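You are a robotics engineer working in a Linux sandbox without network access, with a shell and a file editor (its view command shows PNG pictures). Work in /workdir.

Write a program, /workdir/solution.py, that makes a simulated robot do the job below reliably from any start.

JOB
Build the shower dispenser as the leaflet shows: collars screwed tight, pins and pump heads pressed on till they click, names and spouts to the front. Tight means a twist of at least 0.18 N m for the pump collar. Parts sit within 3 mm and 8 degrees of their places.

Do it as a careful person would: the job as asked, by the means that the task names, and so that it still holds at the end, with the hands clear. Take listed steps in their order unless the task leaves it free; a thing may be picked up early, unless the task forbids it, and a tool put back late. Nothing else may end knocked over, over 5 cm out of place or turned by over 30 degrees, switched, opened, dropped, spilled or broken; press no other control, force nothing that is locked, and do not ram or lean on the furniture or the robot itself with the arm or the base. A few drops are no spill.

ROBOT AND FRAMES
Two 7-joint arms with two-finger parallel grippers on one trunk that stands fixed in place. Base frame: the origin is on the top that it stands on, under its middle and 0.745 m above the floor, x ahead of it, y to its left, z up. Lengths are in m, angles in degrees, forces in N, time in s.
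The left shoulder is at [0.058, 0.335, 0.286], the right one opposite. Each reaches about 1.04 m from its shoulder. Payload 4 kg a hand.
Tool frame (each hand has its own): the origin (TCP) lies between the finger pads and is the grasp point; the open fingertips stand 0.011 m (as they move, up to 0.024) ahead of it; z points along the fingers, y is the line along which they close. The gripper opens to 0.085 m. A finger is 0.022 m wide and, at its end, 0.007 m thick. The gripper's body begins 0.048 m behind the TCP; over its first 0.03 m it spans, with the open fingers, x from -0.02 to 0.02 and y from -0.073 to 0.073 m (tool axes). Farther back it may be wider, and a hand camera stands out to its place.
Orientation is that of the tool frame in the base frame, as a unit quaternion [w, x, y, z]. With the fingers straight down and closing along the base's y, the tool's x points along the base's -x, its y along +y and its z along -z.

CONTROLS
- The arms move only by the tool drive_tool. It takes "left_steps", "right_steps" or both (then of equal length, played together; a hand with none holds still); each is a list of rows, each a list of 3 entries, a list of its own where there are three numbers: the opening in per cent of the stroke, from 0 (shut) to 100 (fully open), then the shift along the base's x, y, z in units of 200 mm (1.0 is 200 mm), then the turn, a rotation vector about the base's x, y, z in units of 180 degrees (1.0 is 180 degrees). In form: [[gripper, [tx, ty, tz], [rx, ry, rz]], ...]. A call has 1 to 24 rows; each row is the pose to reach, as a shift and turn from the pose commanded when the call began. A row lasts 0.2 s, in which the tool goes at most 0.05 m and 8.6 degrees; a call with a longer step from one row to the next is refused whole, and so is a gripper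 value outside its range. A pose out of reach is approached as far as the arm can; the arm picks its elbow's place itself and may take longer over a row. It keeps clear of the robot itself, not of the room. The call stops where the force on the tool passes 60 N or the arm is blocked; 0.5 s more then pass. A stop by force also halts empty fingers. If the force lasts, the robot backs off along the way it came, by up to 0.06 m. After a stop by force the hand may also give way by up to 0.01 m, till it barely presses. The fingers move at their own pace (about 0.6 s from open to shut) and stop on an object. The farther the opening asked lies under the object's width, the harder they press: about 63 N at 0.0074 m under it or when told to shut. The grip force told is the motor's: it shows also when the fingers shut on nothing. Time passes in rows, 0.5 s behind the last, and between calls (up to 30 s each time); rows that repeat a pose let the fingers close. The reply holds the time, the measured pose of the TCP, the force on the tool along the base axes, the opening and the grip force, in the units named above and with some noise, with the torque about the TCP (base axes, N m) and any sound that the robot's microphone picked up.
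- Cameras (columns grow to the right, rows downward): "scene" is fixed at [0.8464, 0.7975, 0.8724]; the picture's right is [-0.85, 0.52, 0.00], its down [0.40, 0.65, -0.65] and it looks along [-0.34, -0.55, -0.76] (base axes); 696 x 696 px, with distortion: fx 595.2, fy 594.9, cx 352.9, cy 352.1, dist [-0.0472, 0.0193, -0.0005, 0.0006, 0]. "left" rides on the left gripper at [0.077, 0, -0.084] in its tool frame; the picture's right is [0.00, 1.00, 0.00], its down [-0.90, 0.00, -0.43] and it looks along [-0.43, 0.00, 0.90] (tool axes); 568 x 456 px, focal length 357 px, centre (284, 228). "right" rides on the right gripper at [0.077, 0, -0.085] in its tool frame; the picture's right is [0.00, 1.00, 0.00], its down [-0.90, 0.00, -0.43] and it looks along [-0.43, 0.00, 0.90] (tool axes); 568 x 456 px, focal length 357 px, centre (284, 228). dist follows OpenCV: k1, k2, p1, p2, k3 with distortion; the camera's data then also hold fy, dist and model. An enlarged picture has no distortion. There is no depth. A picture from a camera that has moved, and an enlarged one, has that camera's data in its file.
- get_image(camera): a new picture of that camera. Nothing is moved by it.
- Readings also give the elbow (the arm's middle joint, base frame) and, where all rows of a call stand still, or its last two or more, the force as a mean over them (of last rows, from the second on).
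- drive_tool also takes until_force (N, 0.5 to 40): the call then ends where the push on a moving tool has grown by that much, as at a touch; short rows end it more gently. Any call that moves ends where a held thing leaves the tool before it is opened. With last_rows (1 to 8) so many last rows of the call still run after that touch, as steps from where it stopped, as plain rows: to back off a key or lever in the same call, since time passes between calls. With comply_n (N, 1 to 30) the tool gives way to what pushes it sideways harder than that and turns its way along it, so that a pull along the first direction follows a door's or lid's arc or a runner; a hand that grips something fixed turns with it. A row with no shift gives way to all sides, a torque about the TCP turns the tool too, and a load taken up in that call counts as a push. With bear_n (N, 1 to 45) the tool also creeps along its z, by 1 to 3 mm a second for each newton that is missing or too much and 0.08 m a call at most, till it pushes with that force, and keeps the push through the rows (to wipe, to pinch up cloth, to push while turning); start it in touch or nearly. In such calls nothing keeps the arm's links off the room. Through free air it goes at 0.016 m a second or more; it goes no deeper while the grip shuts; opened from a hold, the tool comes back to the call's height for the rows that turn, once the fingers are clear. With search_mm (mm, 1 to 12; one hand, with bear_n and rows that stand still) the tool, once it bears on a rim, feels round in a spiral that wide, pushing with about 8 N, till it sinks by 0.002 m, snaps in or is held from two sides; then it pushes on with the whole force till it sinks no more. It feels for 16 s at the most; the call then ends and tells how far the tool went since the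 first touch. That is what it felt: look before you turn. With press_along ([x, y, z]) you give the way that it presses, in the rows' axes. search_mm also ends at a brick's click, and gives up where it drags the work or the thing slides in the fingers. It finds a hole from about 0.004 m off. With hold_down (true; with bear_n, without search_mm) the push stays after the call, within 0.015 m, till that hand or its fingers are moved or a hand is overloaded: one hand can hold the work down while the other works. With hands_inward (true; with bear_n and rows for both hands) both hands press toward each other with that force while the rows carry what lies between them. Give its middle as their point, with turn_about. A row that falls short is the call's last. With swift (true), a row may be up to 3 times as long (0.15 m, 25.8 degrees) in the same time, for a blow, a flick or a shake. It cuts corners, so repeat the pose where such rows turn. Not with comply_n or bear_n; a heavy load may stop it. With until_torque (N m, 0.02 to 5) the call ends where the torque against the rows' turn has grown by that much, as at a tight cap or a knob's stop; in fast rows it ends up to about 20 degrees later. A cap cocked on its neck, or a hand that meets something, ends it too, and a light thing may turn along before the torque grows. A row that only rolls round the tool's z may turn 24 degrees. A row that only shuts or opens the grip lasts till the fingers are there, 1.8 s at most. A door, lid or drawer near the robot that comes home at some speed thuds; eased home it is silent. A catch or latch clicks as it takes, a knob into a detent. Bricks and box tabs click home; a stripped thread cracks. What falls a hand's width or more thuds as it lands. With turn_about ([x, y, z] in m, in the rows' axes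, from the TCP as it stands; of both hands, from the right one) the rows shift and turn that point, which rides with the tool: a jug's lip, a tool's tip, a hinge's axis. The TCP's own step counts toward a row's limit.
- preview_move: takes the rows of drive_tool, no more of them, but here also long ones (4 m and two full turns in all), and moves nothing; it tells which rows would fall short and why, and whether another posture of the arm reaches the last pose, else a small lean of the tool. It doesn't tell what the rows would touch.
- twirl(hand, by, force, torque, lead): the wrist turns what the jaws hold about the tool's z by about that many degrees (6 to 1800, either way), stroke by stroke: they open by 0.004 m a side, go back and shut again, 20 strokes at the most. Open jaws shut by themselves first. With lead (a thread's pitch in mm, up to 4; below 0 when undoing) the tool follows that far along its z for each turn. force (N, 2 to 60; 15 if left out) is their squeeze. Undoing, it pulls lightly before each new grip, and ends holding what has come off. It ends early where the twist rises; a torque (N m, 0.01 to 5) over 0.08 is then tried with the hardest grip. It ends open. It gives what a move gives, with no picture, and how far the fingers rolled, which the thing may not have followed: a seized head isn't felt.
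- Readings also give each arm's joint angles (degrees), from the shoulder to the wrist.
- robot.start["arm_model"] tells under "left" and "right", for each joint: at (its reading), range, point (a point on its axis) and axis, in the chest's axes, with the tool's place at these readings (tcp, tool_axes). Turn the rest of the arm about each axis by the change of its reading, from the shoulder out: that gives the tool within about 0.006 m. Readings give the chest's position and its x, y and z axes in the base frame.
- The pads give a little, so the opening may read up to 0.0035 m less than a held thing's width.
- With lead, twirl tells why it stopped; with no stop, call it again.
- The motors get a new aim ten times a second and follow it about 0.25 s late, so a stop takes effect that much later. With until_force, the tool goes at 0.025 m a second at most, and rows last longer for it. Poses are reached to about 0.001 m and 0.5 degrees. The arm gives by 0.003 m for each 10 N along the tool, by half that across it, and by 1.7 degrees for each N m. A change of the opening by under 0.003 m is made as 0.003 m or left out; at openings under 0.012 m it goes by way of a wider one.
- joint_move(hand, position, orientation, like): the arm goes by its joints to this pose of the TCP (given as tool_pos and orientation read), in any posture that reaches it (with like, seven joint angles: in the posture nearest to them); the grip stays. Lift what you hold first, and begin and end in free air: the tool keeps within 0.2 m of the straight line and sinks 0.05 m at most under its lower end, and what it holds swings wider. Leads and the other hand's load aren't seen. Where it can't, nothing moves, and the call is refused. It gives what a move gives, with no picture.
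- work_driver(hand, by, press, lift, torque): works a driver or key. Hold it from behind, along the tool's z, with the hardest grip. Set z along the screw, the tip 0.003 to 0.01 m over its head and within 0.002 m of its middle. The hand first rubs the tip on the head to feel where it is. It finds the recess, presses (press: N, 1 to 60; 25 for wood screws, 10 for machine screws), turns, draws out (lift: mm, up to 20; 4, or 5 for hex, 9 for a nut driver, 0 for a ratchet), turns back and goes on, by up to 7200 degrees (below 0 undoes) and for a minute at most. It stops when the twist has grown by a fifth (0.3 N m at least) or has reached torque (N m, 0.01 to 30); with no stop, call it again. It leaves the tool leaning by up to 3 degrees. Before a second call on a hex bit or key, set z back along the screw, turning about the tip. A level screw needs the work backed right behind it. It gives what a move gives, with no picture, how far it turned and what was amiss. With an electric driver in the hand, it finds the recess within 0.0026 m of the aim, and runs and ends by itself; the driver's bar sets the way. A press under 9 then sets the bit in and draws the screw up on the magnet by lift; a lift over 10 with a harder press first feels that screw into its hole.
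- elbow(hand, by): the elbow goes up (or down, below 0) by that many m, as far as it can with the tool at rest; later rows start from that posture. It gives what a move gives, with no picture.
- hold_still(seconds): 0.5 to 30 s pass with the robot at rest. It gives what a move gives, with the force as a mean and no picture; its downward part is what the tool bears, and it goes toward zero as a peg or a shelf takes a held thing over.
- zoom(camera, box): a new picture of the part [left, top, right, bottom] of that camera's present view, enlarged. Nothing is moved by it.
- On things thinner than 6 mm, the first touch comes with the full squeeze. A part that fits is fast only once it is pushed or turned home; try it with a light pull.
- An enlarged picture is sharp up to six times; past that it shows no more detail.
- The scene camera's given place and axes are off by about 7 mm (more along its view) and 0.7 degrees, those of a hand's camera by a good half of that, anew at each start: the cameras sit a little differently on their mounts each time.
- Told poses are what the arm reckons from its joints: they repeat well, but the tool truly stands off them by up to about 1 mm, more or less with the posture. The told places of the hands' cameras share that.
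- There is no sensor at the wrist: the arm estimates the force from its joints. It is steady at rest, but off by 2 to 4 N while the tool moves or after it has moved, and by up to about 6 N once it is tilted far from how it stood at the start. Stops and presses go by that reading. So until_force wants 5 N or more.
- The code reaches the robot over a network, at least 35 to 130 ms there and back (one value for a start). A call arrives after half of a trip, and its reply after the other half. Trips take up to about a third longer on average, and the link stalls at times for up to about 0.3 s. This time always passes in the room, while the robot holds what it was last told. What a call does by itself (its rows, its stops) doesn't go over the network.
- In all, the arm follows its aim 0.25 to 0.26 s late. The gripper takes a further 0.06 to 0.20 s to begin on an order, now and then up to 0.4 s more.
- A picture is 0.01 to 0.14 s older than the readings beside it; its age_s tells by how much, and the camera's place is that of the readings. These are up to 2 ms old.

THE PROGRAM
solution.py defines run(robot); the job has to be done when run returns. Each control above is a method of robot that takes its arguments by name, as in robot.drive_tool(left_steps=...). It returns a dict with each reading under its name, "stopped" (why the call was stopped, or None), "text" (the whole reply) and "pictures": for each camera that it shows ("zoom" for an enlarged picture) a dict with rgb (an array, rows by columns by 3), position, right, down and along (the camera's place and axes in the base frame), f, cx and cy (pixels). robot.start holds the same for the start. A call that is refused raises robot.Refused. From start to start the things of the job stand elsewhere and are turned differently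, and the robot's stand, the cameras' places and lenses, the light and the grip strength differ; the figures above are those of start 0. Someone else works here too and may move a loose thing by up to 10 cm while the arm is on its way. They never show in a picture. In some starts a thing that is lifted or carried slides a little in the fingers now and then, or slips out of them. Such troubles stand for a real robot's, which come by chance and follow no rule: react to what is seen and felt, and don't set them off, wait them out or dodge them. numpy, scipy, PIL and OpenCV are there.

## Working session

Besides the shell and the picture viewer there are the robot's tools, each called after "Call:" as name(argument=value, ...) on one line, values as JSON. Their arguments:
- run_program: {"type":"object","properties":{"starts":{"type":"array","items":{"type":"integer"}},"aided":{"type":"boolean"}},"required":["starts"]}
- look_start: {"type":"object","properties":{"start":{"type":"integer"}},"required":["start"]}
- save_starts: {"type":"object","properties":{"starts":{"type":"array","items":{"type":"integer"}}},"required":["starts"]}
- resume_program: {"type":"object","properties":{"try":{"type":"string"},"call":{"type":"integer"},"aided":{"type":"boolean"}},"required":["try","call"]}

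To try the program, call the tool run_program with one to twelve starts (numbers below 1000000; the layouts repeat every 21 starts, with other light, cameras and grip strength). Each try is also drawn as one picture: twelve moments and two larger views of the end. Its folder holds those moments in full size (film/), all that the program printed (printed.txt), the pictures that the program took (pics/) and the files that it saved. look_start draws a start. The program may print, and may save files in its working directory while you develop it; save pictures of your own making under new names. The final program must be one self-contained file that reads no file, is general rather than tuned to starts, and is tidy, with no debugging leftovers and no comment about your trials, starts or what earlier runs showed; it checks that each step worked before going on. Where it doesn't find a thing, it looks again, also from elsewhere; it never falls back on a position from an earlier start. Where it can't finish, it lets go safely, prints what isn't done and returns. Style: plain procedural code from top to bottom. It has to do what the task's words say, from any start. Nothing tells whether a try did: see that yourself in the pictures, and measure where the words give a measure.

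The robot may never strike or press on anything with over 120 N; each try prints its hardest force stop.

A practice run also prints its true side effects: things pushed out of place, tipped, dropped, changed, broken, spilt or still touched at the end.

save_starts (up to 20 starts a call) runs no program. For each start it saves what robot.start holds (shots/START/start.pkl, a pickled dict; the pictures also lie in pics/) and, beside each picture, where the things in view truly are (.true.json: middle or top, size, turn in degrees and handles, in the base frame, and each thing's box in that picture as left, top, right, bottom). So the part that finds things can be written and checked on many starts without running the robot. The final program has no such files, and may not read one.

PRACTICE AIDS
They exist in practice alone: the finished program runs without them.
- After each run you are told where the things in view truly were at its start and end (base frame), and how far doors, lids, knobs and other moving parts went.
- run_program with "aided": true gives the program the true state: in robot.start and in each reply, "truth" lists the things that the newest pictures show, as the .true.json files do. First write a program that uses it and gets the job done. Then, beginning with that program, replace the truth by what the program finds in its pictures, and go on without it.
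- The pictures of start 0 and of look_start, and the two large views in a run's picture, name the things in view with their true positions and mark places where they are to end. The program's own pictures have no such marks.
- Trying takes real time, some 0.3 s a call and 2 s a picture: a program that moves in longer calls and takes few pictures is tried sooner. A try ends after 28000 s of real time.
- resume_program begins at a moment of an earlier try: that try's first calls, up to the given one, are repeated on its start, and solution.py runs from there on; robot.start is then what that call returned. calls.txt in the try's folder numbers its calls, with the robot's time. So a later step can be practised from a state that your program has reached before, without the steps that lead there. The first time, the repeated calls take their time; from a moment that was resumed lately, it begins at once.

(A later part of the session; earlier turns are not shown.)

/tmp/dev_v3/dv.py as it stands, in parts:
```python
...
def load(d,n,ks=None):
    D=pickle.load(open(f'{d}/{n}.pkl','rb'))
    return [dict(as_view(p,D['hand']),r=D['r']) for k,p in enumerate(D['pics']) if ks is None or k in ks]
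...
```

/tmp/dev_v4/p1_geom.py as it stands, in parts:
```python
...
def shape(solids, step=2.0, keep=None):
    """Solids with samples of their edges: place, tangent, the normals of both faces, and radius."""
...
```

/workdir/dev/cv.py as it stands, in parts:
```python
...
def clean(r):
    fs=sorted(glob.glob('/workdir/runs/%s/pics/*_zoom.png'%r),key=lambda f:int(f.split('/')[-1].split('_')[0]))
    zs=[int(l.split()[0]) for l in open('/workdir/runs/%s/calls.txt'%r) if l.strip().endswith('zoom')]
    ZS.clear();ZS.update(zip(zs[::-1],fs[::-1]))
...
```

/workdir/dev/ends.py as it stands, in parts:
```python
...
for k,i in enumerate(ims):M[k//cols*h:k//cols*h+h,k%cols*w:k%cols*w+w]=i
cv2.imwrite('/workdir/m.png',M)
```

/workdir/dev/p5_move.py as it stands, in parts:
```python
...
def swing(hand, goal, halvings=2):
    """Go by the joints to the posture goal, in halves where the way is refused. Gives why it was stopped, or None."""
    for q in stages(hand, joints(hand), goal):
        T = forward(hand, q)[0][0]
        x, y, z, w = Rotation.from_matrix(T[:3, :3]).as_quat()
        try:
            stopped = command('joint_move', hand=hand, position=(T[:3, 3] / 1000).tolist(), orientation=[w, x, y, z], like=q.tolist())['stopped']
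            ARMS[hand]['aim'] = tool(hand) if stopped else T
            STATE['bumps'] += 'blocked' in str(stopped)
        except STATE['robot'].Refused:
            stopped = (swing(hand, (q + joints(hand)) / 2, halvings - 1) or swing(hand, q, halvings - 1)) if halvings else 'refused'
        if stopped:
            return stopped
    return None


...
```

```bash
cd /workdir; sed -n '1700,2297p' solution.py | head -c 29000
```

```text
                    if topples or any(best_leg(part, shift(*0.8 * far * facing[:3, 0]) @ pose, 25, goals, world) for goals in choices):
                        yield hand, T, moves[-1]
                    break


# ---------------------------------------------------------------- picking up

def step_aside(hand, part):
    """Move the hand a little to the side for a second view of a part, to the dispenser's front if it can. Tells whether there was room."""
    start, world, options = ARMS[hand]['aim'], obstacles(hand), []
    for rank, (x, y) in enumerate(((60, 0), (40, 0), (-45, 0), (0, 45), (0, -45))):
        T = shift(*WORK[:3, :3] @ [x, y, 12]) @ start
        view = dict(LENSES[hand], told=T @ MOUNT, blockers=[(fingers(width(hand)), T)])
        options.append((0.08 * rank - min(share_shown(view, part['body'], part['pose'], standing(part)), 0.7), T))
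    for _, T in sorted(options, key=first):
        q = settle(hand, joints(hand)[None], T)[0]
        if len(postures(hand, T)[0]) and room(hand, q) > 8 and way_room(hand, joints(hand), q, hand_cloud(width(hand))[::3], world) > 8:
            return not glide(hand, T)
    return False


def locate(part, views, pose, shifts, slack):
    """Fit a part freely to the views, from the best of the shifts from a pose. Gives how well it agrees, and the pose."""
    others, body, best = standing(part), part['body'], (0.0, None)
    scores = np.mean([scan(view, body, pose, shifts, slack, others) for view in views], 0) - 0.004 / slack * np.linalg.norm(shifts * [1, 1, 0.2], axis=1)
    for _ in range(3):
        start = shifts[scores.argmax()]
        scores[np.linalg.norm(shifts - start, axis=1) < 4 * slack] = -1
        T = fit([(view, body) for view in views], shift(*start) @ pose, (2, 2, 3, 3, 3, 4), slack * np.array([3, 2.4, 2]), others)[0]
        T = fit([(view, body) for view in views], T, (2, 2, 3, 3, 3, 4), (1, 0.7, 0.5, 0.4, 0.3), others)[0]
        colour = 'paper' if part['colour'] == 'black' else part['colour']
        score = np.average([agreement(view, body, colour, T, others) for view in views], weights=[share_shown(view, body, T, others) + 0.05 for view in views])
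        if score > best[0] + 0.02:
            best = score, T
    return best


def measure(part, hand, least=LIKELY):
    """Look from two sides at a part that is in the dispenser, or lies aslant on it, and note its pose. Tells whether it was seen there."""
    wide, views = snap(hand, around(BASE, WORK)), [snap(hand, around(part['body'], part['pose'], 15))]
    if step_aside(hand, part):
        views.append(snap(hand, around(part['body'], part['pose'], 15)))
    sight_base([wide] + views)
    pose, near, heights = part['pose'], np.arange(-2, 2.1, 0.5), np.arange(-2, min(part['entry'], 30) + 3) - offset(part)[2]
    found = [locate(part, views, pose, lattice(near, near, heights), 0.5)]
    if found[0][0] < CERTAIN:
        found.append(locate(part, views, pose, lattice(range(-10, 11, 2), range(-44, 45, 2), heights[::2]) @ WORK[:3, :3].T, 1.2))
    if found[0][0] < PLAIN + 0.08 * part['covers']:
        shifts = lattice((-1, 0, 1), range(-8, 9), heights) @ WORK[:3, :3].T
        found += [locate(part, views, tipped(part, pose, 'x', tilt), shifts, 0.8) for tilt in part['tilts']]
    score, T = max(found, key=lambda pair: pair[0] + (0.015 if part['covers'] else 0.05) * (pair is found[0]))
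    if score < CERTAIN and not part['fast']:
        spots = [where(part) + [0, 0, up] for up in (0, 0.8 * min(part['entry'], 30))]
        aslant, _, U = max((weigh(views, part, *recognise_anyhow(part, view, spot)[1:]) for view in views for spot in spots), key=first)
        if aslant > max(score, DOUBTFUL) and (score < DOUBTFUL or angle(T[:3, 2], U[:3, 2]) > 10):
            score, T = aslant, U
    if score > least:
        put_down(part, None, T, views[-1])
    return score > least


def examine(part, hand, view, way, T):
    """Look at a loose part from a second side too, and see whether it lies otherwise than at T. Gives how well it agrees, the way and the pose."""
    here, core, views = ARMS[hand]['aim'], where(part), [view]
    if step_aside(hand, part):
        views.append(snap(hand, around(part['body'], part['pose'], 22)))
        glide(hand, here)
    best = noted = weigh(views, part, way, T)
    for view in views:
        best = max(best, weigh(views, part, *recognise(part, view, core, 12)[1:]), key=first)
    for view in views:
        if 0.25 < best[0] < PLAIN:
            aslant = weigh(views, part, *recognise_anyhow(part, view, core)[1:])
            if aslant[0] > best[0] and max(gap(aslant[2], best[2])) > 4:
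                best = max(aslant, weigh(views, part, *recognise(part, view, apply(aslant[2], part['core']), 12)[1:]), key=first)
    return best if best[0] > noted[0] + 0.04 else noted


def inspect(part, hand):
    """Look at a part from where the hand stands and note how it lies. Tells whether it is where it was thought to be."""
    way, core, score = part['rest'], where(part), 0.0
    if way:
        view, others = snap(hand, around(part['body'], part['pose'], 22)), standing(part)
        score, T = refine_anyhow(view, part, part['pose'], others) if way is part['anyhow'] else refine(view, part, way, part['pose'], others)
        if score < PLAIN or part['lost_near'] is not None:
            score, way, T = examine(part, hand, view, way, T)
    else:
        here = ARMS[hand]['aim']
        seen = measure(part, hand)
        glide(hand, here)
        if seen:
            return True
    if score < CERTAIN:
        lose(part, core if part['lost_near'] is None else part['lost_near'])
        part['mistaken'].append(core)
        if seek(part, snap(hand), np.vstack([tiles(core, 1), over_dispenser()]), max(score + 0.05, SURE), True):
            if score < DOUBTFUL or np.linalg.norm(where(part) - core) > 10:
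                return False
        if score < DOUBTFUL:
            return False
        part['mistaken'].pop()
    put_down(part, way, T, view)
    return True


def lose(part, near):
    part.update(pose=None, grip=None, lost_near=np.array([near[0], near[1], MAT_TOP]))


def review(part, hand):
    """Look at the loose things round a part, and search for those that are gone. Tells whether the hand has stayed where it was."""
    view, gone = snap(hand), []
    for other in PARTS:
        way, T = other['rest'], other['pose']
        if T is None and (part['kind'], other['kind']) == ('pin', 'tube'):
            seek(other, view, tiles(where(part), 1))
        if other is not part and way and way is not other['anyhow'] and T is not None and np.linalg.norm(where(other) - where(part)) < 170:
            others = standing(other)
            if share_shown(view, way['body'], T, others) > 0.75:
                score, T = refine(view, other, way, T, others)
                if score > CERTAIN:
                    put_down(other, way, T)
                elif score < 0.35 and not other['done']:
                    lose(other, where(other))
                    gone.append(other)
    gone = [other for other in gone if not seek(other, view, tiles(other['lost_near'], 1))]
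    if gone:
        survey(gone)
    return not gone


def hopeful():
    """Whether it is worth going on: the part at hand has not used up its time for thought, and the arms have not run into things."""
    return time.process_time() < STATE['give_up'] and STATE['bumps'] < 2


def find(part):
    """Look for a part that is not where it was: with the scene camera, then from above."""
    lost, view = part['lost_near'] is not None, overview()
    if any(seek(part, view, spots, SURE, lost) for spots in regions(lost)):
        return True
    part['lost_near'] = part['lost_near'] if lost else WORK[:3, 3].copy()
    stations = apply(WORK, [(x, y, 0) for x, y in ((50, 0), (50, -250), (50, 250), (-90, 0), (-90, -300), (-90, 300), (50, -480), (50, 480))])
    stations = sorted([part['lost_near'], *stations], key=lambda station: np.linalg.norm(station - part['lost_near']))
    for (skip, least, anyhow), station in itertools.product(((0, SURE, lost), (4, DOUBTFUL, True)), stations):
        hand = hopeful() and look_from(station, 380, skip)
        if hand:
            view = snap(hand)
            if any(seek(part, view, spots[np.linalg.norm(spots - station, axis=1) < 340], least, anyhow) for spots in regions(anyhow)):
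                return True
    return False


def back_off(hand):
    """Draw the hand back along its fingers."""
    T = ARMS[hand]['aim']
    return glide(hand, T @ shift(0, 0, -20), 10) or glide(hand, T @ shift(0, 0, -HOVER))


def come_over(part):
    """Plan a part's next leg, and bring the hand over the part till a close look bears the plan out. Gives the leg, or None."""
    seen, leg, before, looks = False, None, None, 0
    for _ in range(24):
        if not hopeful() or part['pose'] is None and not find(part):
            return None
        leg, before = plan(part, leg if leg and max(gap(before, part['pose'])) < 20 else None), part['pose']
        if leg is None:
            hand = looks < 2 and look_from(where(part), 220, 3 * looks, part)
            if not hand:
                return None
            seen = inspect(part, hand) and review(part, hand)
            looks += seen
            continue
        hand, hover = leg['hand'], part['pose'] @ leg['G'] @ shift(0, 0, -HOVER)
        far, turned = gap(tool(hand), hover)
        if seen and far < 15 and turned < 12:
            return leg
        open_to(hand, leg['opening'])
        arrived = use(hand) and travel(hand, hover)
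        if not arrived:
            part['failed'] += [(hand, part['pose'] @ leg['G'])] * 3
        seen = arrived and inspect(part, hand) and review(part, hand)
    return None


def holding(part, leg):
    return max(leg['across'] - part['squeeze'], 0) + 1 < width(leg['hand']) < leg['across'] + 3.5


def still_there(part, hand):
    """Whether a last look from close by shows a part where it was noted."""
    way, others = part['rest'], standing(part)
    body, colour = (way['body'], colour_of(part, way)) if way else (part['body'], 'paper')
    view = snap(hand, around(part['body'], part['pose'], 15))
    T = fit([(view, body)], part['pose'], (1.5, 1.5, 1, 1, 1, 1.5), (1.5, 1, 0.7, 0.5), others)[0]
    score, shown = agreement(view, body, colour, T, others), share_shown(view, body, T, others)
    return score > 0.5 or shown < 0.15


def take(part, leg):
    """Grip a part and lift it. Tells whether the hand got hold of it."""
    hand, hold = leg['hand'], part['pose'] @ leg['G']
    open_to(hand, leg['opening'])
    if not glide(hand, hold @ shift(0, 0, -30), 20, until_force=10) and (mishaps(part, hand, hold) > 4 or still_there(part, hand)):
        glide(hand, hold, 4.5, until_force=7)
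    missed = apply(inverse(hold), tool(hand)[:3, 3])
    if missed[2] > -1.5:
        set_opening(hand, leg['across'] - part['squeeze'])
        if holding(part, leg):
            T, lift = ARMS[hand]['aim'], lift_height(part)
            part.update(grip=shift(-missed[0], 0, -missed[2]) @ inverse(leg['G']), pose=None, mistaken=[])
            glide(hand, raised(T, 12), 6) or glide(hand, raised(T, lift), 25)
            return True
        set_opening(hand, leg['opening'])
    part['failed'].append((hand, hold))
    glide(hand, hold @ shift(0, 0, -HOVER), 15)
    return False


# ---------------------------------------------------------------- putting down

def held(part, view):
    return view['tool'] @ part['grip']


def look_in_hand(part, view):
    """See how a part sits in the fingers; the more it seems to have turned there, the better it has to agree. Tells whether it is there."""
    body, axes, expected = part['body'], view['tool'], held(part, view)
    reaches = (1.5, 1.2, 0.8, 0.5, 0.3, 0.3)
    T = fit([(view, body)], expected, (1.5, 0.3, 0.5, 0.7, 1.5, 1), reaches, axes=axes)[0]
    score = agreement(view, body, part['colour'], T)
    if score < SURE or gap(T, expected)[0] > 1.5:
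        reach = 8 + int(0.3 * np.abs(apply(part['grip'], corners(body))[:, 0]).max())
        shifts = lattice(range(-reach, reach + 1), [0], range(-10, 15)) @ axes[:3, :3].T
        pivot = axes @ shift(0, 0, 14)
        ways = [([turn('y', tilt) for tilt in range(-48, 49, 3)], (3, 0.3, 3, 0.7, 4, 1), 0.03)]
        if width(view['name']) > 10:  # a thin part cannot sit skewed between the pads
            ways.append(([turn(axis, skew) @ turn('y', tilt) for axis in 'xz' for skew in (-12, -8, -4, 4, 8, 12) for tilt in (-10, 0, 10)],
                         (3, 0.8, 3, 4, 4, 4), 0.08))
        for turns, spread, less in ways:
            turned = [pivot @ R @ inverse(pivot) @ expected for R in turns]
            scores = np.array([scan(view, body, U, shifts, 0.8) for U in turned]) - 0.04 / reach * np.linalg.norm(shifts, axis=1)
            for row in np.argsort(-scores.max(1))[:4]:
                U = fit([(view, body)], shift(*shifts[scores[row].argmax()]) @ turned[row], spread, reaches, axes=axes)[0]
                agrees = agreement(view, body, part['colour'], U) - less - gap(U, expected)[1] / 350
                if agrees > score:
                    score, T = agrees, U
    if score > LIKELY:
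        part['grip'] = inverse(axes) @ T
    return score > LIKELY


def sight_base(views, in_hand=()):
    """Note the pose of the dispenser, with all that sits in it, as a hand's camera sees it, unless too little of it shows."""
    others = [thing for thing in standing() if thing is not FIXED['base']] + list(in_hand)
    if max(len(edge_points(view, BASE, WORK, others)[0]) for view in views) < 100:
        return
    level, shifts = levelled(WORK), 0.5 * lattice(range(-7, 8), range(-7, 8), [0])
    scores = np.mean([scan(view, BASE, level, shifts, 0.5, others) for view in views], 0) - 0.01 * np.linalg.norm(shifts, axis=1)
    T = fit([(view, BASE) for view in views], shift(*shifts[scores.argmax()]) @ level, (3, 3, 1.5, 0.15, 0.15, 1), (1.2, 1, 0.8, 0.6, 0.5, 0.4), others)[0]
    for part in PARTS:
        if part['pose'] is not None and part['rest'] is None:
            part['pose'] = T @ inverse(WORK) @ part['pose']
    set_base(T)


def sight_place(part, hand):
    """Look at a held part and at its place. Gives how the place is shifted by the part under it, or None if the held part is not seen."""
    below, mouth = part['onto'], raised(WORK @ part['place'], min(part['entry'], 30))
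    wide = snap(hand, around(BASE, WORK))
    close = snap(hand, np.vstack([around(part['body'], tool(hand) @ part['grip']), around(part['body'], mouth)]))
    if not look_in_hand(part, close):
        return None
    in_hand = [(part['body']['solids'], held(part, close))]
    if part['kind'] != 'bar':  # the bar hides too much of the base
        sight_base([wide, close], in_hand)
    if not below:
        return np.eye(4)
    others, top = standing(below) + in_hand, [0, 0, below['body']['hi'][2]]
    if not part['covers']:
        T = align(close, below['body'], below['pose'], 0.3, others=others)
        below['pose'] = fit([(close, below['body'])], T, (2, 2, 0.1, 0.2, 0.2, 0.5), (1, 0.7, 0.5, 0.4, 0.3), others)[0]
    return shift(*(apply(below['pose'], top) - apply(WORK @ below['place'], top))[:2], 0)


def as_it_hangs(part, world):
    """Goals on the mat for a held part, with the fingers straight down however it may sit in them."""
    for spot, yaw in itertools.product(free_spots(world), range(0, 360, 60)):
        T = turn('z', yaw) @ DOWN @ part['grip']
        under = np.r_[apply(T, part['core'])[:2], placed(part_cloud(part), [T])[:, 2].min()]
        yield dict(pose=shift(*spot - under) @ T, way=part['anyhow'], entry=10, drop=30)


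def choose_goal(part, leg, keep=True):
    """Keep a leg's goal if the part can go there as it now sits in the fingers, or else choose another. Tells whether there is one."""
    PLANNED.clear()
    world, G = surroundings(part), inverse(part['grip'])
    home = goals_at(part, WORK @ part['place']) * (keep and not leg['goal']['way'])
    stops = (goal for T, way in stopovers(part, world) for goal in goals_at(part, T, way))
    for goals in ([leg['goal']] * keep, home, stops, as_it_hangs(part, world)):
        best = np.inf
        for goal in sorted(goals, key=lambda goal: (goal['pose'] @ G)[2, 2]):
            lean = angle((goal['pose'] @ G)[:3, 2], [0, 0, -1])
            if lean < 77 and lean / 20 + 0.5 < best:
                cost, height = landing(part, leg['hand'], G, leg['across'], goal, world)
                if cost + lean / 20 < best:
                    best, choice = cost + lean / 20, dict(goal=goal, height=height)
        if best < np.inf:
            leg.update(choice)
            return True
    return False


def feel_round(hand):
    """Feel round for the way in, from where a held part bears on a rim."""
    drive(hand, [ARMS[hand]['aim']] * 2, bear_n=10, search_mm=3, press_along=[0, 0, -1])
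    ARMS[hand]['aim'] = tool(hand)


def push_home(hand, most):
    """Push straight down from a touch, harder and harder up to most newtons. Tells whether a click was heard."""
    start, clicks = tool(hand), STATE['clicks']
    for _ in range(16):
        lacking = most - STATE['reply'][hand + '_ft_force'][2]
        if lacking < 0 or STATE['clicks'] > clicks or tool(hand)[2, 3] < start[2, 3] - 18:
            break
        drift = (tool(hand) - start)[:2, 3]
        if glide(hand, shift(*-0.6 * drift, -np.clip(0.3 * lacking, 1.5, 4)) @ ARMS[hand]['aim']):
            break
    glide(hand, frame(np.r_[start[:2, 3], tool(hand)[2, 3]], start[:3, :3]))
    return STATE['clicks'] > clicks


def lower(part, leg, T, attempt):
    """Lower a held part till the tool is at T or the part stops. Tells whether it may be let go there."""
    hand, goal = leg['hand'], leg['goal']
    most = leg['height'] + 10 if goal['way'] else goal['drop'] + 1
    if glide(hand, raised(T, goal['entry'] + 6), 5, until_force=7) and tool(hand)[2, 3] > T[2, 3] + goal['entry'] + 8:
        return False
    glide(hand, raised(T, leg['height']), 4, until_force=7)
    if not goal['way'] and holding(part, leg):
        if tool(hand)[2, 3] - T[2, 3] > most + 5 * (part['kind'] == 'pin' and not attempt):
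            feel_round(hand)
            most = most if part['rests_at'] else 4
        if part['clicks'] and tool(hand)[2, 3] - T[2, 3] < part['caught']:
            part['fast'] = push_home(hand, 50 if T[2, 2] < -0.95 else 14)
    short = tool(hand)[2, 3] - T[2, 3]
    if short < leg['height'] - 1 and not part['clicks']:
        glide(hand, raised(ARMS[hand]['aim'], leg['height'] - short))
    return part['fast'] or holding(part, leg) and short < most


def let_go(part, leg):
    set_opening(leg['hand'], leg['across'] + LET_GO)
    near = tool(leg['hand'])[:3, 3]
    back_off(leg['hand'])
    lose(part, near)


def put(part, leg):
    """Carry a held part to its leg's goal, or else to a stopover, and let it go there. Tells whether that was done."""
    hand, tries = leg['hand'], 0
    for _ in range(10):
        goal = leg['goal']
        arrived = holding(part, leg) and travel(hand, raised(goal['pose'] @ inverse(part['grip']), goal['entry'] + 30), part)
        if not holding(part, leg):
            return False
        if arrived and not goal['way']:
            error = sight_place(part, hand)
        else:
            error = np.eye(4) if look_in_hand(part, snap(hand, around(part['body'], tool(hand) @ part['grip'], 15))) else None
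        if not choose_goal(part, leg, tries < 4):
            return False
        if arrived and (error is not None or goal['way']) and leg['goal'] is goal:
            there = goal['pose'] if goal['way'] else error @ goal['pose']
            T = there @ inverse(part['grip'])
            T[:2, 3] -= part['aim_back'] * T[:2, 0]
            if lower(part, leg, T, tries):
                let_go(part, leg)
                if goal['way'] is not part['anyhow']:
                    put_down(part, goal['way'], there)
                return True
            glide(hand, raised(T, goal['entry'] + 30), 15)
            if goal['way'] and holding(part, leg):
                BLOCKED_SPOTS.append(apply(there, part['core']))
                tries = 3
        tries = 0 if tries == 4 else tries + 1
    return False


# ---------------------------------------------------------------- checking and fastening

def offset(part):
    """How far a part is off its place, in the work frame."""
    return apply(inverse(WORK) @ part['pose'], part['core']) - apply(part['place'], part['core'])


def askew(part):
    """By how many degrees a part is turned or tilted from its place."""
    T = inverse(WORK) @ part['pose']
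    turned = abs(wrap(heading(T[:, 0]) * part['turns'])) / max(part['turns'], 1)
    return max(turned, angle(T[:3, 2], [0, 0, 1]))


def seated(part):
    """Whether a part sits in its place, or as far in as it goes before it is pressed or screwed home."""
    if part['pose'] is None or part['rest']:
        return False
    aside, high, slack = np.linalg.norm(offset(part)[:2]), offset(part)[2], 1.5 * bool(part['onto'] or part['fast'])
    proud = part['rests_at'] + 4.5 if part['rests_at'] and not part['fast'] else 0
    return aside < 2.7 + 2.5 * slack and askew(part) < 6 + slack and high < part['play'] + proud


def come_upright(part, tips, opening):
    """Bring a hand with its fingers straight down over a part in the dispenser, and look at the part.

    Gives the hand and the pose that has the fingertips on the part's axis at the height tips over the mat, or None.
    """
    world, options = surroundings(part), []
    for hand, yaw in itertools.product(HANDS, range(0, 360, 30)):
        T = WORK @ shift(*part['place'][:2, 3], tips + fingertip(opening)) @ turn('z', yaw) @ DOWN
        if hand_room(T, opening - 2, opening, world) > 0.5:
            cost = max(arm_cost(raised(T, up), hand, world) for up in (0, HOVER))
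            options.append((cost + (hand != STATE['busy']) + gap(tool(hand), T)[1] / 200, hand, T))
    for cost, hand, T in sorted(options, key=first)[:3]:
        open_to(hand, opening)
        if cost < np.inf and use(hand) and travel(hand, raised(T, HOVER)) and measure(part, hand):
            if not seated(part):
                return None
            top = apply(part['pose'], [0, 0, part['body']['hi'][2]])
            T = frame(np.r_[top[:2], WORK[2, 3] + tips + fingertip(opening)], T[:3, :3])
            glide(hand, raised(T, HOVER - 15))
            return hand, T
    return None


def press(part):
    """Press a pin or a head home with the shut fingertips."""
    stance = come_upright(part, part['place'][2, 3] + part['body']['hi'][2], 0)
    if stance:
        hand, T = stance
        glide(hand, raised(T, offset(part)[2] + 8), 15)
        glide(hand, raised(T, -3), 4, until_force=7)
        clicked, home = push_home(hand, 52), tool(hand)[2, 3] < T[2, 3] + 1.5
        back_off(hand)
        part['fast'] = clicked or home and measure(part, hand, CERTAIN) and seated(part)


TWIST, LEAST_TWIST = 0.3, 0.23
PITCH = 3.0
SWEEP = 120


def roll_to(hand, place, wrist):
    """Roll the upright tool till its last joint stands at the angle wrist, and bring it to the place."""
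    start, by = ARMS[hand]['aim'], wrist - ARMS[hand]['sense'][6] * joints(hand)[6]
    count = int(abs(by) / 7) + 1
    shares = (np.arange(count) + 1) / count
    upright = (turn('z', heading(start[:, 0]) + 180) @ DOWN)[:3, :3]
    drive(hand, [frame(start[:3, 3] + k * (place - start[:3, 3]), upright) @ turn('z', k * by) for k in shares])


def tighten(part):
    """Screw a collar down till the twist has risen to TWIST, in strokes that keep the wrist far from its limits."""
    stance = come_upright(part, 108.7, 42)
    if stance:
        hand, T = stance
        high = offset(part)[2]
        roll_to(hand, ARMS[hand]['aim'][:3, 3], -SWEEP / 2)
        if not glide(hand, raised(frame(T[:3, 3], ARMS[hand]['aim'][:3, :3]), np.clip(high - 3, 0, 4)), 8, until_force=10):
            for _ in range(13):
                stopped = command('twirl', hand=hand, by=SWEEP, force=20, torque=TWIST, lead=PITCH)['stopped']
                ARMS[hand].update(aim=tool(hand), opening=width(hand))
                if stopped:
                    slips_at = re.search(r'about ([0-9.]+) N m', stopped)
                    part['fast'] = 'torque asked' in stopped or bool(slips_at) and float(slips_at[1]) >= LEAST_TWIST
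                    break
                high -= PITCH * SWEEP / 360
                roll_to(hand, raised(T, np.clip(high - 3, 0, 4))[:3, 3], -SWEEP / 2)
        back_off(hand)


# ---------------------------------------------------------------- the job

PATIENCE = 900.0


def bring(part, leg):
    """Take a part along a leg of its way. Tells whether that has put it into the dispenser."""
    if not take(part, leg):
        return False
    if put(part, leg):
        return not leg['goal']['way']
    hand, goal = leg['hand'], leg['goal']
    near = tool(hand)[:3, 3]
    if holding(part, leg):
        glide(hand, raised(ARMS[hand]['aim'], 25 - near[2]), 4, until_force=6)
        let_go(part, leg)
    elif not goal['way'] and np.linalg.norm((tool(hand) @ part['grip'] - goal['pose'])[:2, 3]) < 10:
        let_go(part, leg)
        put_down(part, None, goal['pose'])
        if measure(part, hand, SURE):
            return True
    lose(part, near)
    return False


def make_room(part):
    """Put aside the nearest loose part that hems in a part or its place. Tells whether there was one that could be taken."""
    cloud = placed(part_cloud(part), [part['pose'], WORK @ part['place']])
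    loose = [p for p in PARTS if p is not part and not p['done'] and p['pose'] is not None and p['rest'] and not p['rest']['by_holder']]
    for apart, other in sorted(((clearance(cloud, [(p['body']['solids'], p['pose'])], 70.0), p) for p in loose), key=first):
        leg = apart < 70 and come_over(other)
        if leg:
            bring(other, leg)
            return True
    return False


def shove(part):
    """Push a part that cannot be gripped where it lies to a freer place. Tells whether that was tried."""
    for hand, T, move in itertools.islice(pushes(part), 3):
        part['failed'].append((hand, T))
        open_to(hand, 0)
        if use(hand) and travel(hand, raised(T, HOVER)):
            glide(hand, raised(T, 20), 15, until_force=8) or glide(hand, T, 4, until_force=7) or glide(hand, move @ T, 4, until_force=8)
            glide(hand, shift(*-5 * unit(move[:3, 3])) @ ARMS[hand]['aim'])
            back_off(hand)
            lose(part, apply(move, where(part)))
            return True
    return False


def fasten(part):
    """Check a part that has been put in, and press or screw it home if it needs that. Tells whether it is done."""
    seen = part['kind'] == 'collar' or measure(part, STATE['busy'])
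    for _ in range(3):
        if seen and seated(part) and part['rests_at'] and not part['fast']:
            (press if part['clicks'] else tighten)(part)
            part['pose'] = raised(part['pose'], -offset(part)[2] * part['fast'])
            seen = measure(part, STATE['busy'])
    if part['fast'] and not seated(part):
        hand = look_from(where(part), 220, 0, part)
        seen = hand and measure(part, hand)
    return seated(part) and (part['fast'] or seen and not part['rests_at'])


def fit_part(part):
    """Bring a part to its place, fasten it and check it. Tells whether it is done."""
    STATE['give_up'] = time.process_time() + PATIENCE
    for _ in range(16):
        leg = come_over(part)
        if seated(part) or leg and bring(part, leg):
            if fasten(part):
                return True
            if part['fast']:
                return False
        elif leg is None and (part['pose'] is None or not shove(part) and not make_room(part)):
            return False
    return False


def get_ready(robot):
    """Raise the arms, set the cameras right and find the dispenser and the parts. Tells whether that worked."""
    STATE.update(robot=robot, reply=robot.start, steady=False, busy='left', clicks=0, bumps=0, give_up=time.process_time() + PATIENCE)
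    read_arms(robot.start)
    LENSES.update({name: as_view(picture, name) for name, picture in robot.start['pictures'].items()})
    PARTS[:] = kit()
    for hand in HANDS:
        glide(hand, raised(tool(hand), 430 - tool(hand)[2, 3]))
    for hand in HANDS:
        park(hand)
        calibrate(hand)
    if not find_workplace():
        return False
    survey(PARTS)
    for part in PARTS:
        if part['pose'] is None:
            find(part)
    tubes = [dict(new_part('empty tube', 'tube', 'wood'), done=True) for part in PARTS if part['kind'] == 'pin' and not part['holder']]
    PARTS.extend(tubes)
    survey(tubes)
    return True


def run(robot):
    try:
        if get_ready(robot):
            for part in PARTS:
                part['done'] = part['done'] or fit_part(part)
                if not part['done']:
                    break
    except 
```

```bash
cd /workdir; cat > dev/pins.py <<'E'
"""pins.py: crops of both pin places from the last pictures that show them"""
import glob,json,cv2,numpy as np,sys
BAR={300:(.422,.088,45),301:(.486,.21,90),302:(.42,.088,45),303:(.421,.089,45),304:(.422,.088,45),305:(.422,.088,45),306:(.421,.088,45),307:(.457,.053,45),308:(.485,.21,90),309:(.485,.209,90),310:(.457,.053,45),311:(.485,.21,90)}
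rows=[]
for s,(x,y,a) in BAR.items():
    d='/workdir/runs/040_start%d/pics/'%s
    fs=sorted(glob.glob(d+'*_zoom.png'),key=lambda f:-int(f.split('/')[-1].split('_')[0]))
    row=[]
    for sg in(-1,1):
        P=np.array([x+sg*.1*np.cos(np.radians(a)),y+sg*.1*np.sin(np.radians(a)),.118])
        c=[]
        for f in fs[:70]:
            j=json.load(open(f[:-3]+'json'));v=P-j['position'];z=v@j['along']
            if z<.05 or z>.3: continue
            im=cv2.imread(f);u=j['cx']+j['f']*(v@j['right'])/z;w=j['cy']+j['f']*(v@j['down'])/z;r=int(j['f']*.022/z)
            if not(r<u<im.shape[1]-r and r<w<im.shape[0]-r):continue
            k=cv2.resize(im[int(w)-r:int(w)+r,int(u)-r:int(u)+r],(180,180),interpolation=cv2.INTER_CUBIC)
            b,g,rr=k[50:130,50:130].reshape(-1,3).astype(int).T
            red=((rr>1.6*g)&(rr>1.6*b)&(abs(g-b)<25)).mean()
            n=int(f.split('/')[-1].split('_')[0])
            cv2.putText(k,'%d c%d'%(s,n),(2,14),0,.45,(0,255,255),1)
            tilt=np.degrees(np.arccos(-v[2]/np.linalg.norm(v)))
            c.append((n,red,tilt,k))
        good=[t for t in c if t[1]>.3] or c
        row+=[good[0][3],max(good,key=lambda t:t[2])[3]]
    rows.append(np.hstack(row))
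M=np.vstack([np.hstack([rows[2*i],np.zeros((180,20,3),'u1'),rows[2*i+1]]) for i in range(6)])
cv2.imwrite('/workdir/m.png',M)
E
python dev/pins.py
```

```text
(no output)
```

View /workdir/m.png

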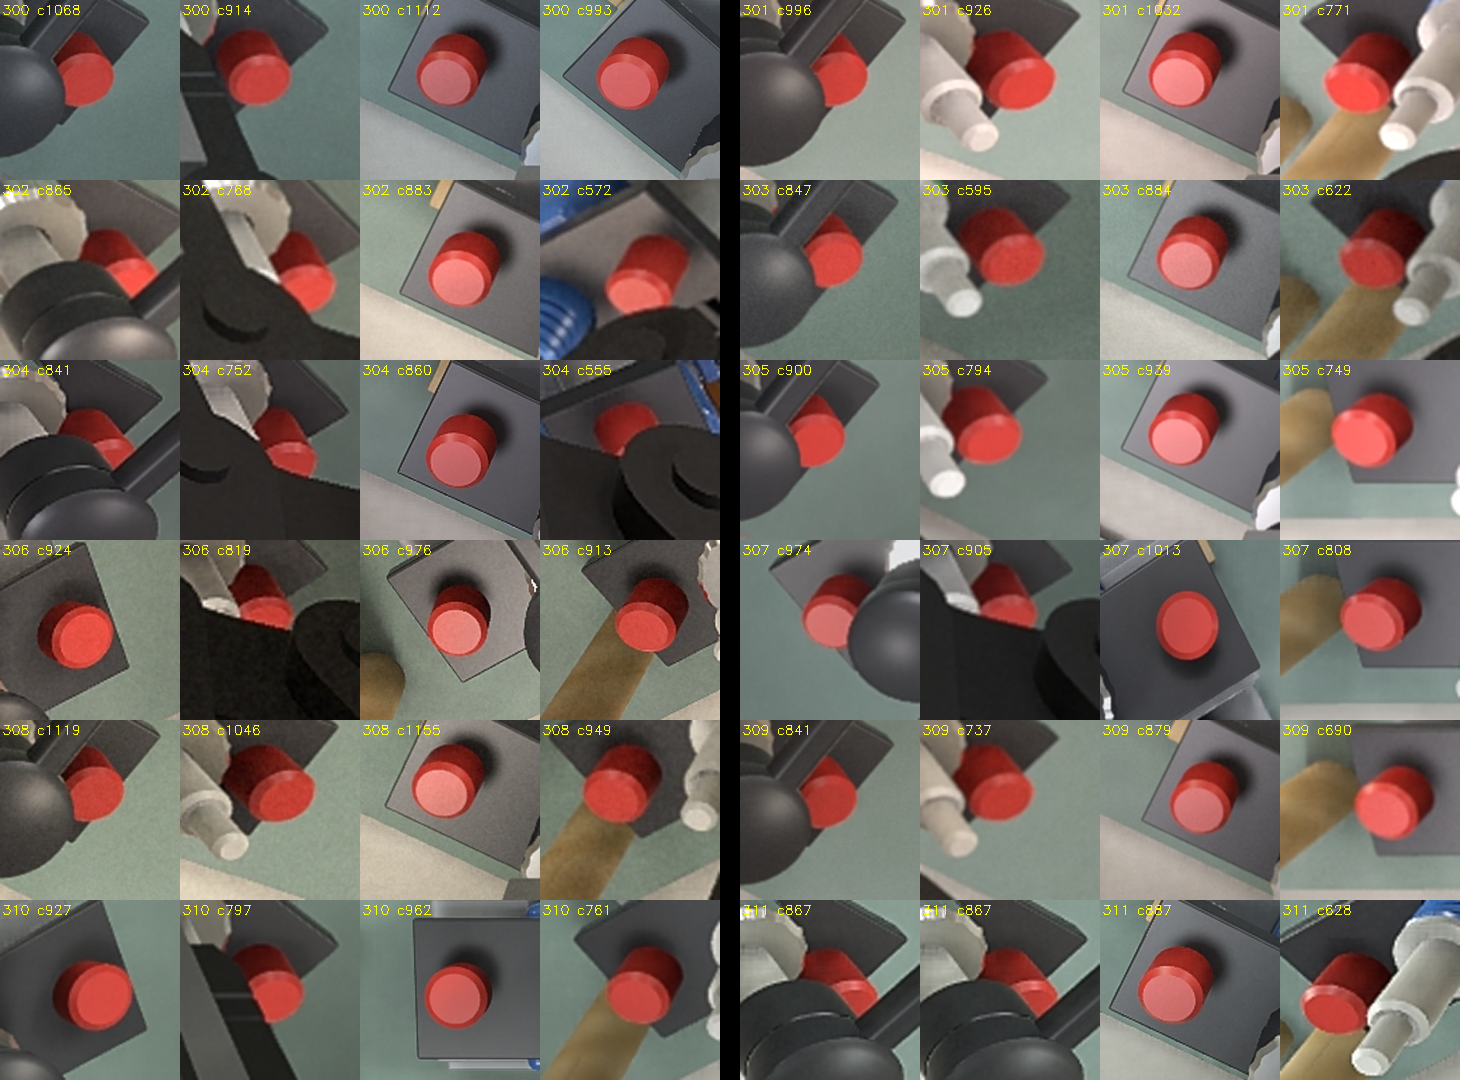

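```bash
cd /workdir; cat dev/pm.py; cat > dev/films.py <<'E'
"""films.py RUN starts...: the mat in the later film frames"""
import sys,glob,cv2,numpy as np
rows=[]
for s in sys.argv[2:]:
    fs=sorted(glob.glob('/workdir/runs/%s_start%s/film/*.png'%(sys.argv[1],s)))[5:11]
    r=[]
    for f in fs:
        im=cv2.imread(f);h=im.shape[0]
        k=cv2.resize(im[int(.2*h):int(.9*h),int(.15*h):int(.85*h)],(330,330),interpolation=cv2.INTER_AREA)
        cv2.putText(k,s+' '+f.split('_')[-1][:-4],(3,14),0,.5,(0,255,255),1);r.append(k)
    rows.append(np.hstack(r))
cv2.imwrite('/workdir/m.png',np.vstack(rows))
E
python - <<'E'
import glob,json,numpy as np
for s in range(300,312):
    L=[l.split() for l in open('/workdir/runs/040_start%d/calls.txt'%s)]
    from collections import Counter
    c=Counter(l[3] for l in L)
    sc=[f.split('/')[-1] for f in glob.glob('/workdir/runs/040_start%d/pics/*scene.png'%s)]
    print(s,dict(c),sorted(sc))
E
python dev/films.py 040 300 301 306 307 308
```

```text
"""pm.py RUN first last [cols scale]: montage of the program's own pictures (by order in pics/, negative from the end)"""
import sys,glob,re,cv2,numpy as np
fs=sorted(glob.glob('/workdir/runs/%s/pics/*_zoom.png'%sys.argv[1]),key=lambda f:int(f.split('/')[-1].split('_')[0]))
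zs=[l.split()[0] for l in open('/workdir/runs/%s/calls.txt'%sys.argv[1]) if l.strip().endswith('zoom')]
a,b=int(sys.argv[2]),int(sys.argv[3]);cols=int(sys.argv[4]) if len(sys.argv)>4 else 4;sc=float(sys.argv[5]) if len(sys.argv)>5 else .6
ims=[]
for f,z in zip(fs[::-1],zs[::-1]):
    if a<=int(z)<=b:
        im=cv2.resize(cv2.imread(f),(int(568*sc),int(456*sc)),interpolation=cv2.INTER_AREA);cv2.putText(im,z,(4,16),0,.55,(0,255,255),2);ims.insert(0,im)
h,w=ims[0].shape[:2];M=np.zeros((h*-(-len(ims)//cols),w*cols,3),'u1')
for k,i in enumerate(ims):M[k//cols*h:k//cols*h+h,k%cols*w:k%cols*w+w]=i
cv2.imwrite('/workdir/m.png',M);print(len(fs),len(zs),len(ims))
300 {'drive_tool': 447, 'joint_move': 89, 'hold_still': 167, 'zoom': 327, 'twirl': 21} ['000_scene.png']
301 {'drive_tool': 439, 'joint_move': 76, 'hold_still': 142, 'zoom': 294, 'twirl': 21} ['000_scene.png']
302 {'drive_tool': 398, 'joint_move': 63, 'hold_still': 127, 'zoom': 215, 'twirl': 21} ['000_scene.png']
303 {'drive_tool': 411, 'joint_move': 54, 'hold_still': 127, 'zoom': 214, 'twirl': 21} ['000_scene.png']
304 {'drive_tool': 392, 'joint_move': 50, 'hold_still': 125, 'zoom': 217, 'twirl': 21} ['000_scene.png']
305 {'drive_tool': 424, 'joint_move': 67, 'hold_still': 134, 'zoom': 233, 'twirl': 21} ['000_scene.png']
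306 {'drive_tool': 450, 'joint_move': 64, 'hold_still': 144, 'zoom': 246, 'twirl': 21} ['000_scene.png']
307 {'drive_tool': 442, 'joint_move': 89, 'hold_still': 144, 'zoom': 258, 'twirl': 21} ['000_scene.png']
308 {'drive_tool': 458, 'joint_move': 97, 'hold_still': 161, 'zoom': 356, 'twirl': 21} ['000_scene.png']
309 {'drive_tool': 399, 'joint_move': 60, 'hold_still': 125, 'zoom': 215, 'twirl': 21} ['000_scene.png']
310 {'drive_tool': 445, 'joint_move': 55, 'hold_still': 140, 'zoom': 246, 'twirl': 21} ['000_scene.png']
311 {'drive_tool': 402, 'joint_move': 57, 'hold_still': 125, 'zoom': 224, 'twirl': 21} ['000_scene.png']
```

View /workdir/m.png

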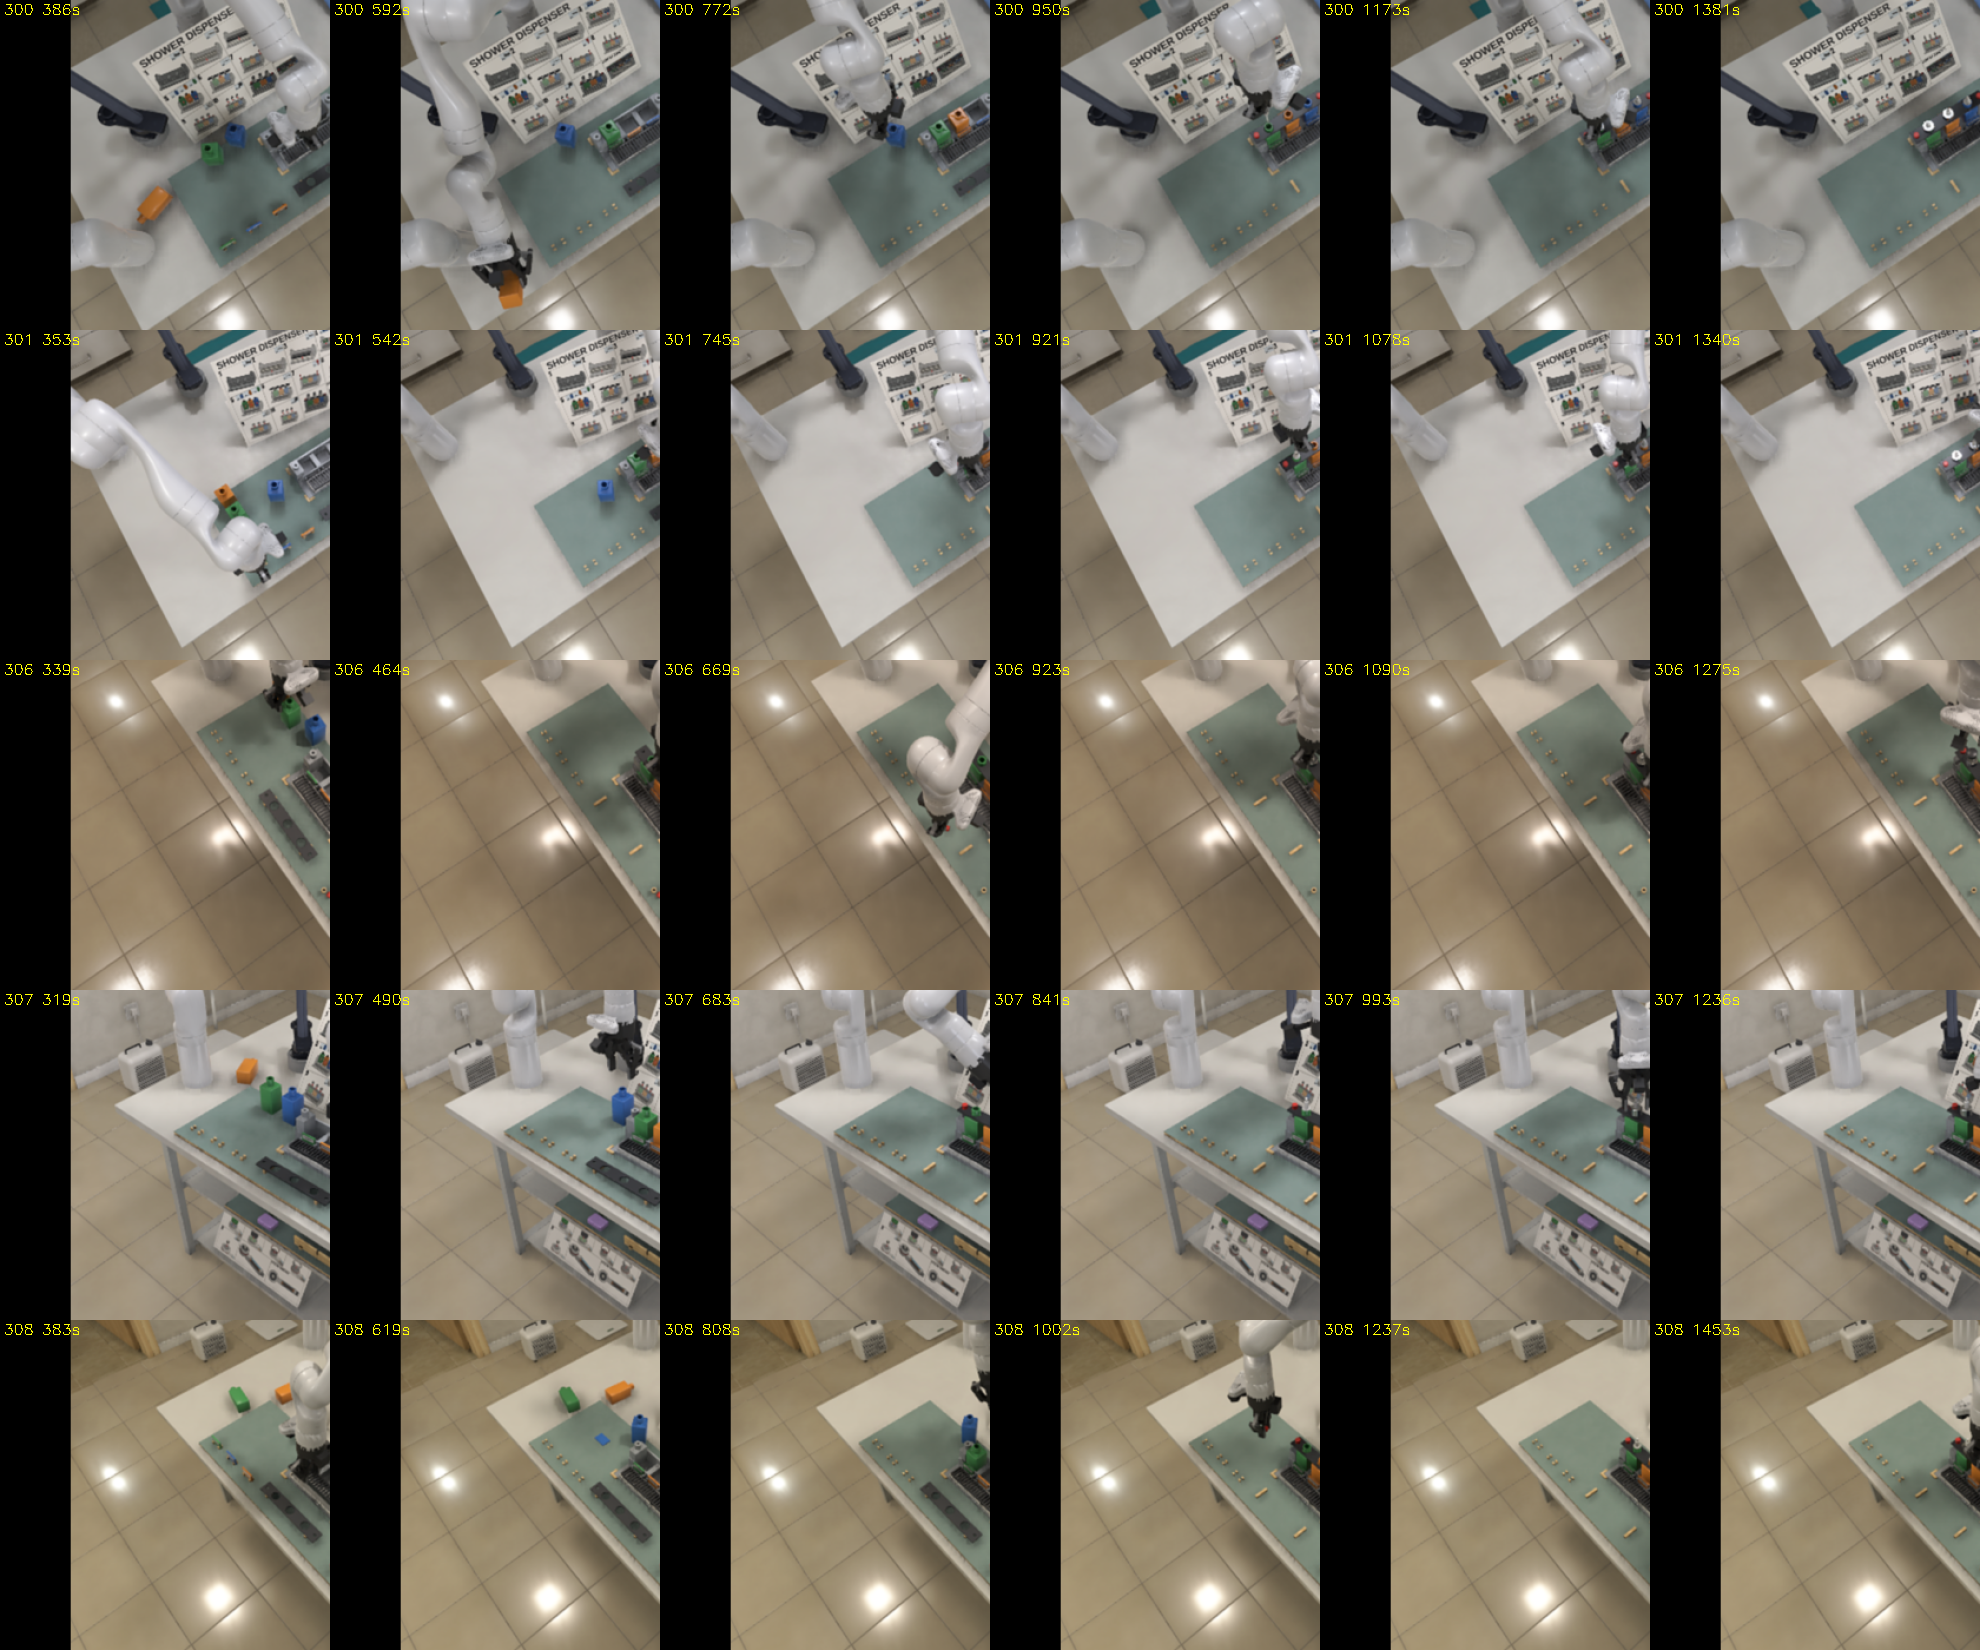

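```bash
cd /workdir; python - <<'E'
import glob,json,numpy as np
for s in range(300,312):
    d='/workdir/runs/040_start%d/'%s
    fs=sorted(glob.glob(d+'pics/*_zoom.json'),key=lambda f:int(f.split('/')[-1].split('_')[0]))
    zs=[l.split() for l in open(d+'calls.txt') if l.strip().endswith('zoom')]
    sc=np.array(json.load(open(d+'pics/000_scene.json'))['position'])
    ev=[]
    for f,z in zip(fs[::-1],zs[::-1]):
        if np.linalg.norm(np.array(json.load(open(f))['position'])-sc)<.01: ev.insert(0,(int(z[0]),float(z[1])))
    groups=[]
    for c,t in ev:
        if groups and c-groups[-1][-1][0]<=2: groups[-1].append((c,t))
        else: groups.append([(c,t)])
    print(s,len(fs),len(zs),[(g[0][0],round(g[0][1]),len(g)) for g in groups])
E
```

```text
300 327 327 [(24, 36, 3), (32, 49, 53), (144, 266, 1), (163, 298, 2)]
301 294 294 [(23, 36, 3), (31, 48, 46), (126, 250, 3)]
302 215 215 [(25, 36, 3), (35, 50, 22)]
303 214 214 [(23, 37, 3), (33, 52, 22)]
304 217 217 [(23, 34, 3), (33, 48, 23)]
305 233 233 [(24, 35, 3), (32, 47, 24), (449, 592, 2)]
306 246 246 [(23, 35, 3), (33, 49, 28), (421, 600, 6)]
307 258 258 [(24, 35, 3), (34, 49, 45), (87, 156, 2)]
308 356 356 [(23, 36, 3), (31, 48, 62), (124, 232, 11), (181, 324, 3), (334, 521, 4)]
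309 215 215 [(24, 35, 3), (32, 46, 22)]
310 246 246 [(23, 34, 3), (33, 49, 23), (72, 128, 14), (167, 327, 2)]
311 224 224 [(23, 36, 3), (31, 47, 30)]
```

```bash
cd /workdir; python dev/pm.py 040_start305 425 470 6 .45; cp m.png /tmp/a.png; python dev/pm.py 040_start306 400 450 6 .45; cp m.png /tmp/b.png; python dev/pm.py 040_start308 315 350 6 .45; cp m.png /tmp/c.png; python dev/pm.py 040_start310 145 180 6 .45; cp m.png /tmp/d.png; python dev/pm.py 040_start300 125 180 6 .45; cp m.png /tmp/e.png; python dev/pm.py 040_start301 105 140 6 .45; cp m.png /tmp/f.png;  python dev/pm.py 040_start308 160 195 6 .45; cp m.png /tmp/g.png
python - <<'E'
import cv2,numpy as np
def st(ns,o):
    ims=[cv2.imread('/tmp/%s.png'%n) for n in ns]
    cv2.imwrite(o,np.vstack(sum([[i,np.full((12,i.shape[1],3),255,'u1')] for i in ims],[])))
st('abc','/workdir/m.png');st('defg','/workdir/m2.png')
E
```

```text
233 233 16
246 246 15
356 356 10
246 246 11
327 327 24
294 294 21
356 356 22
```

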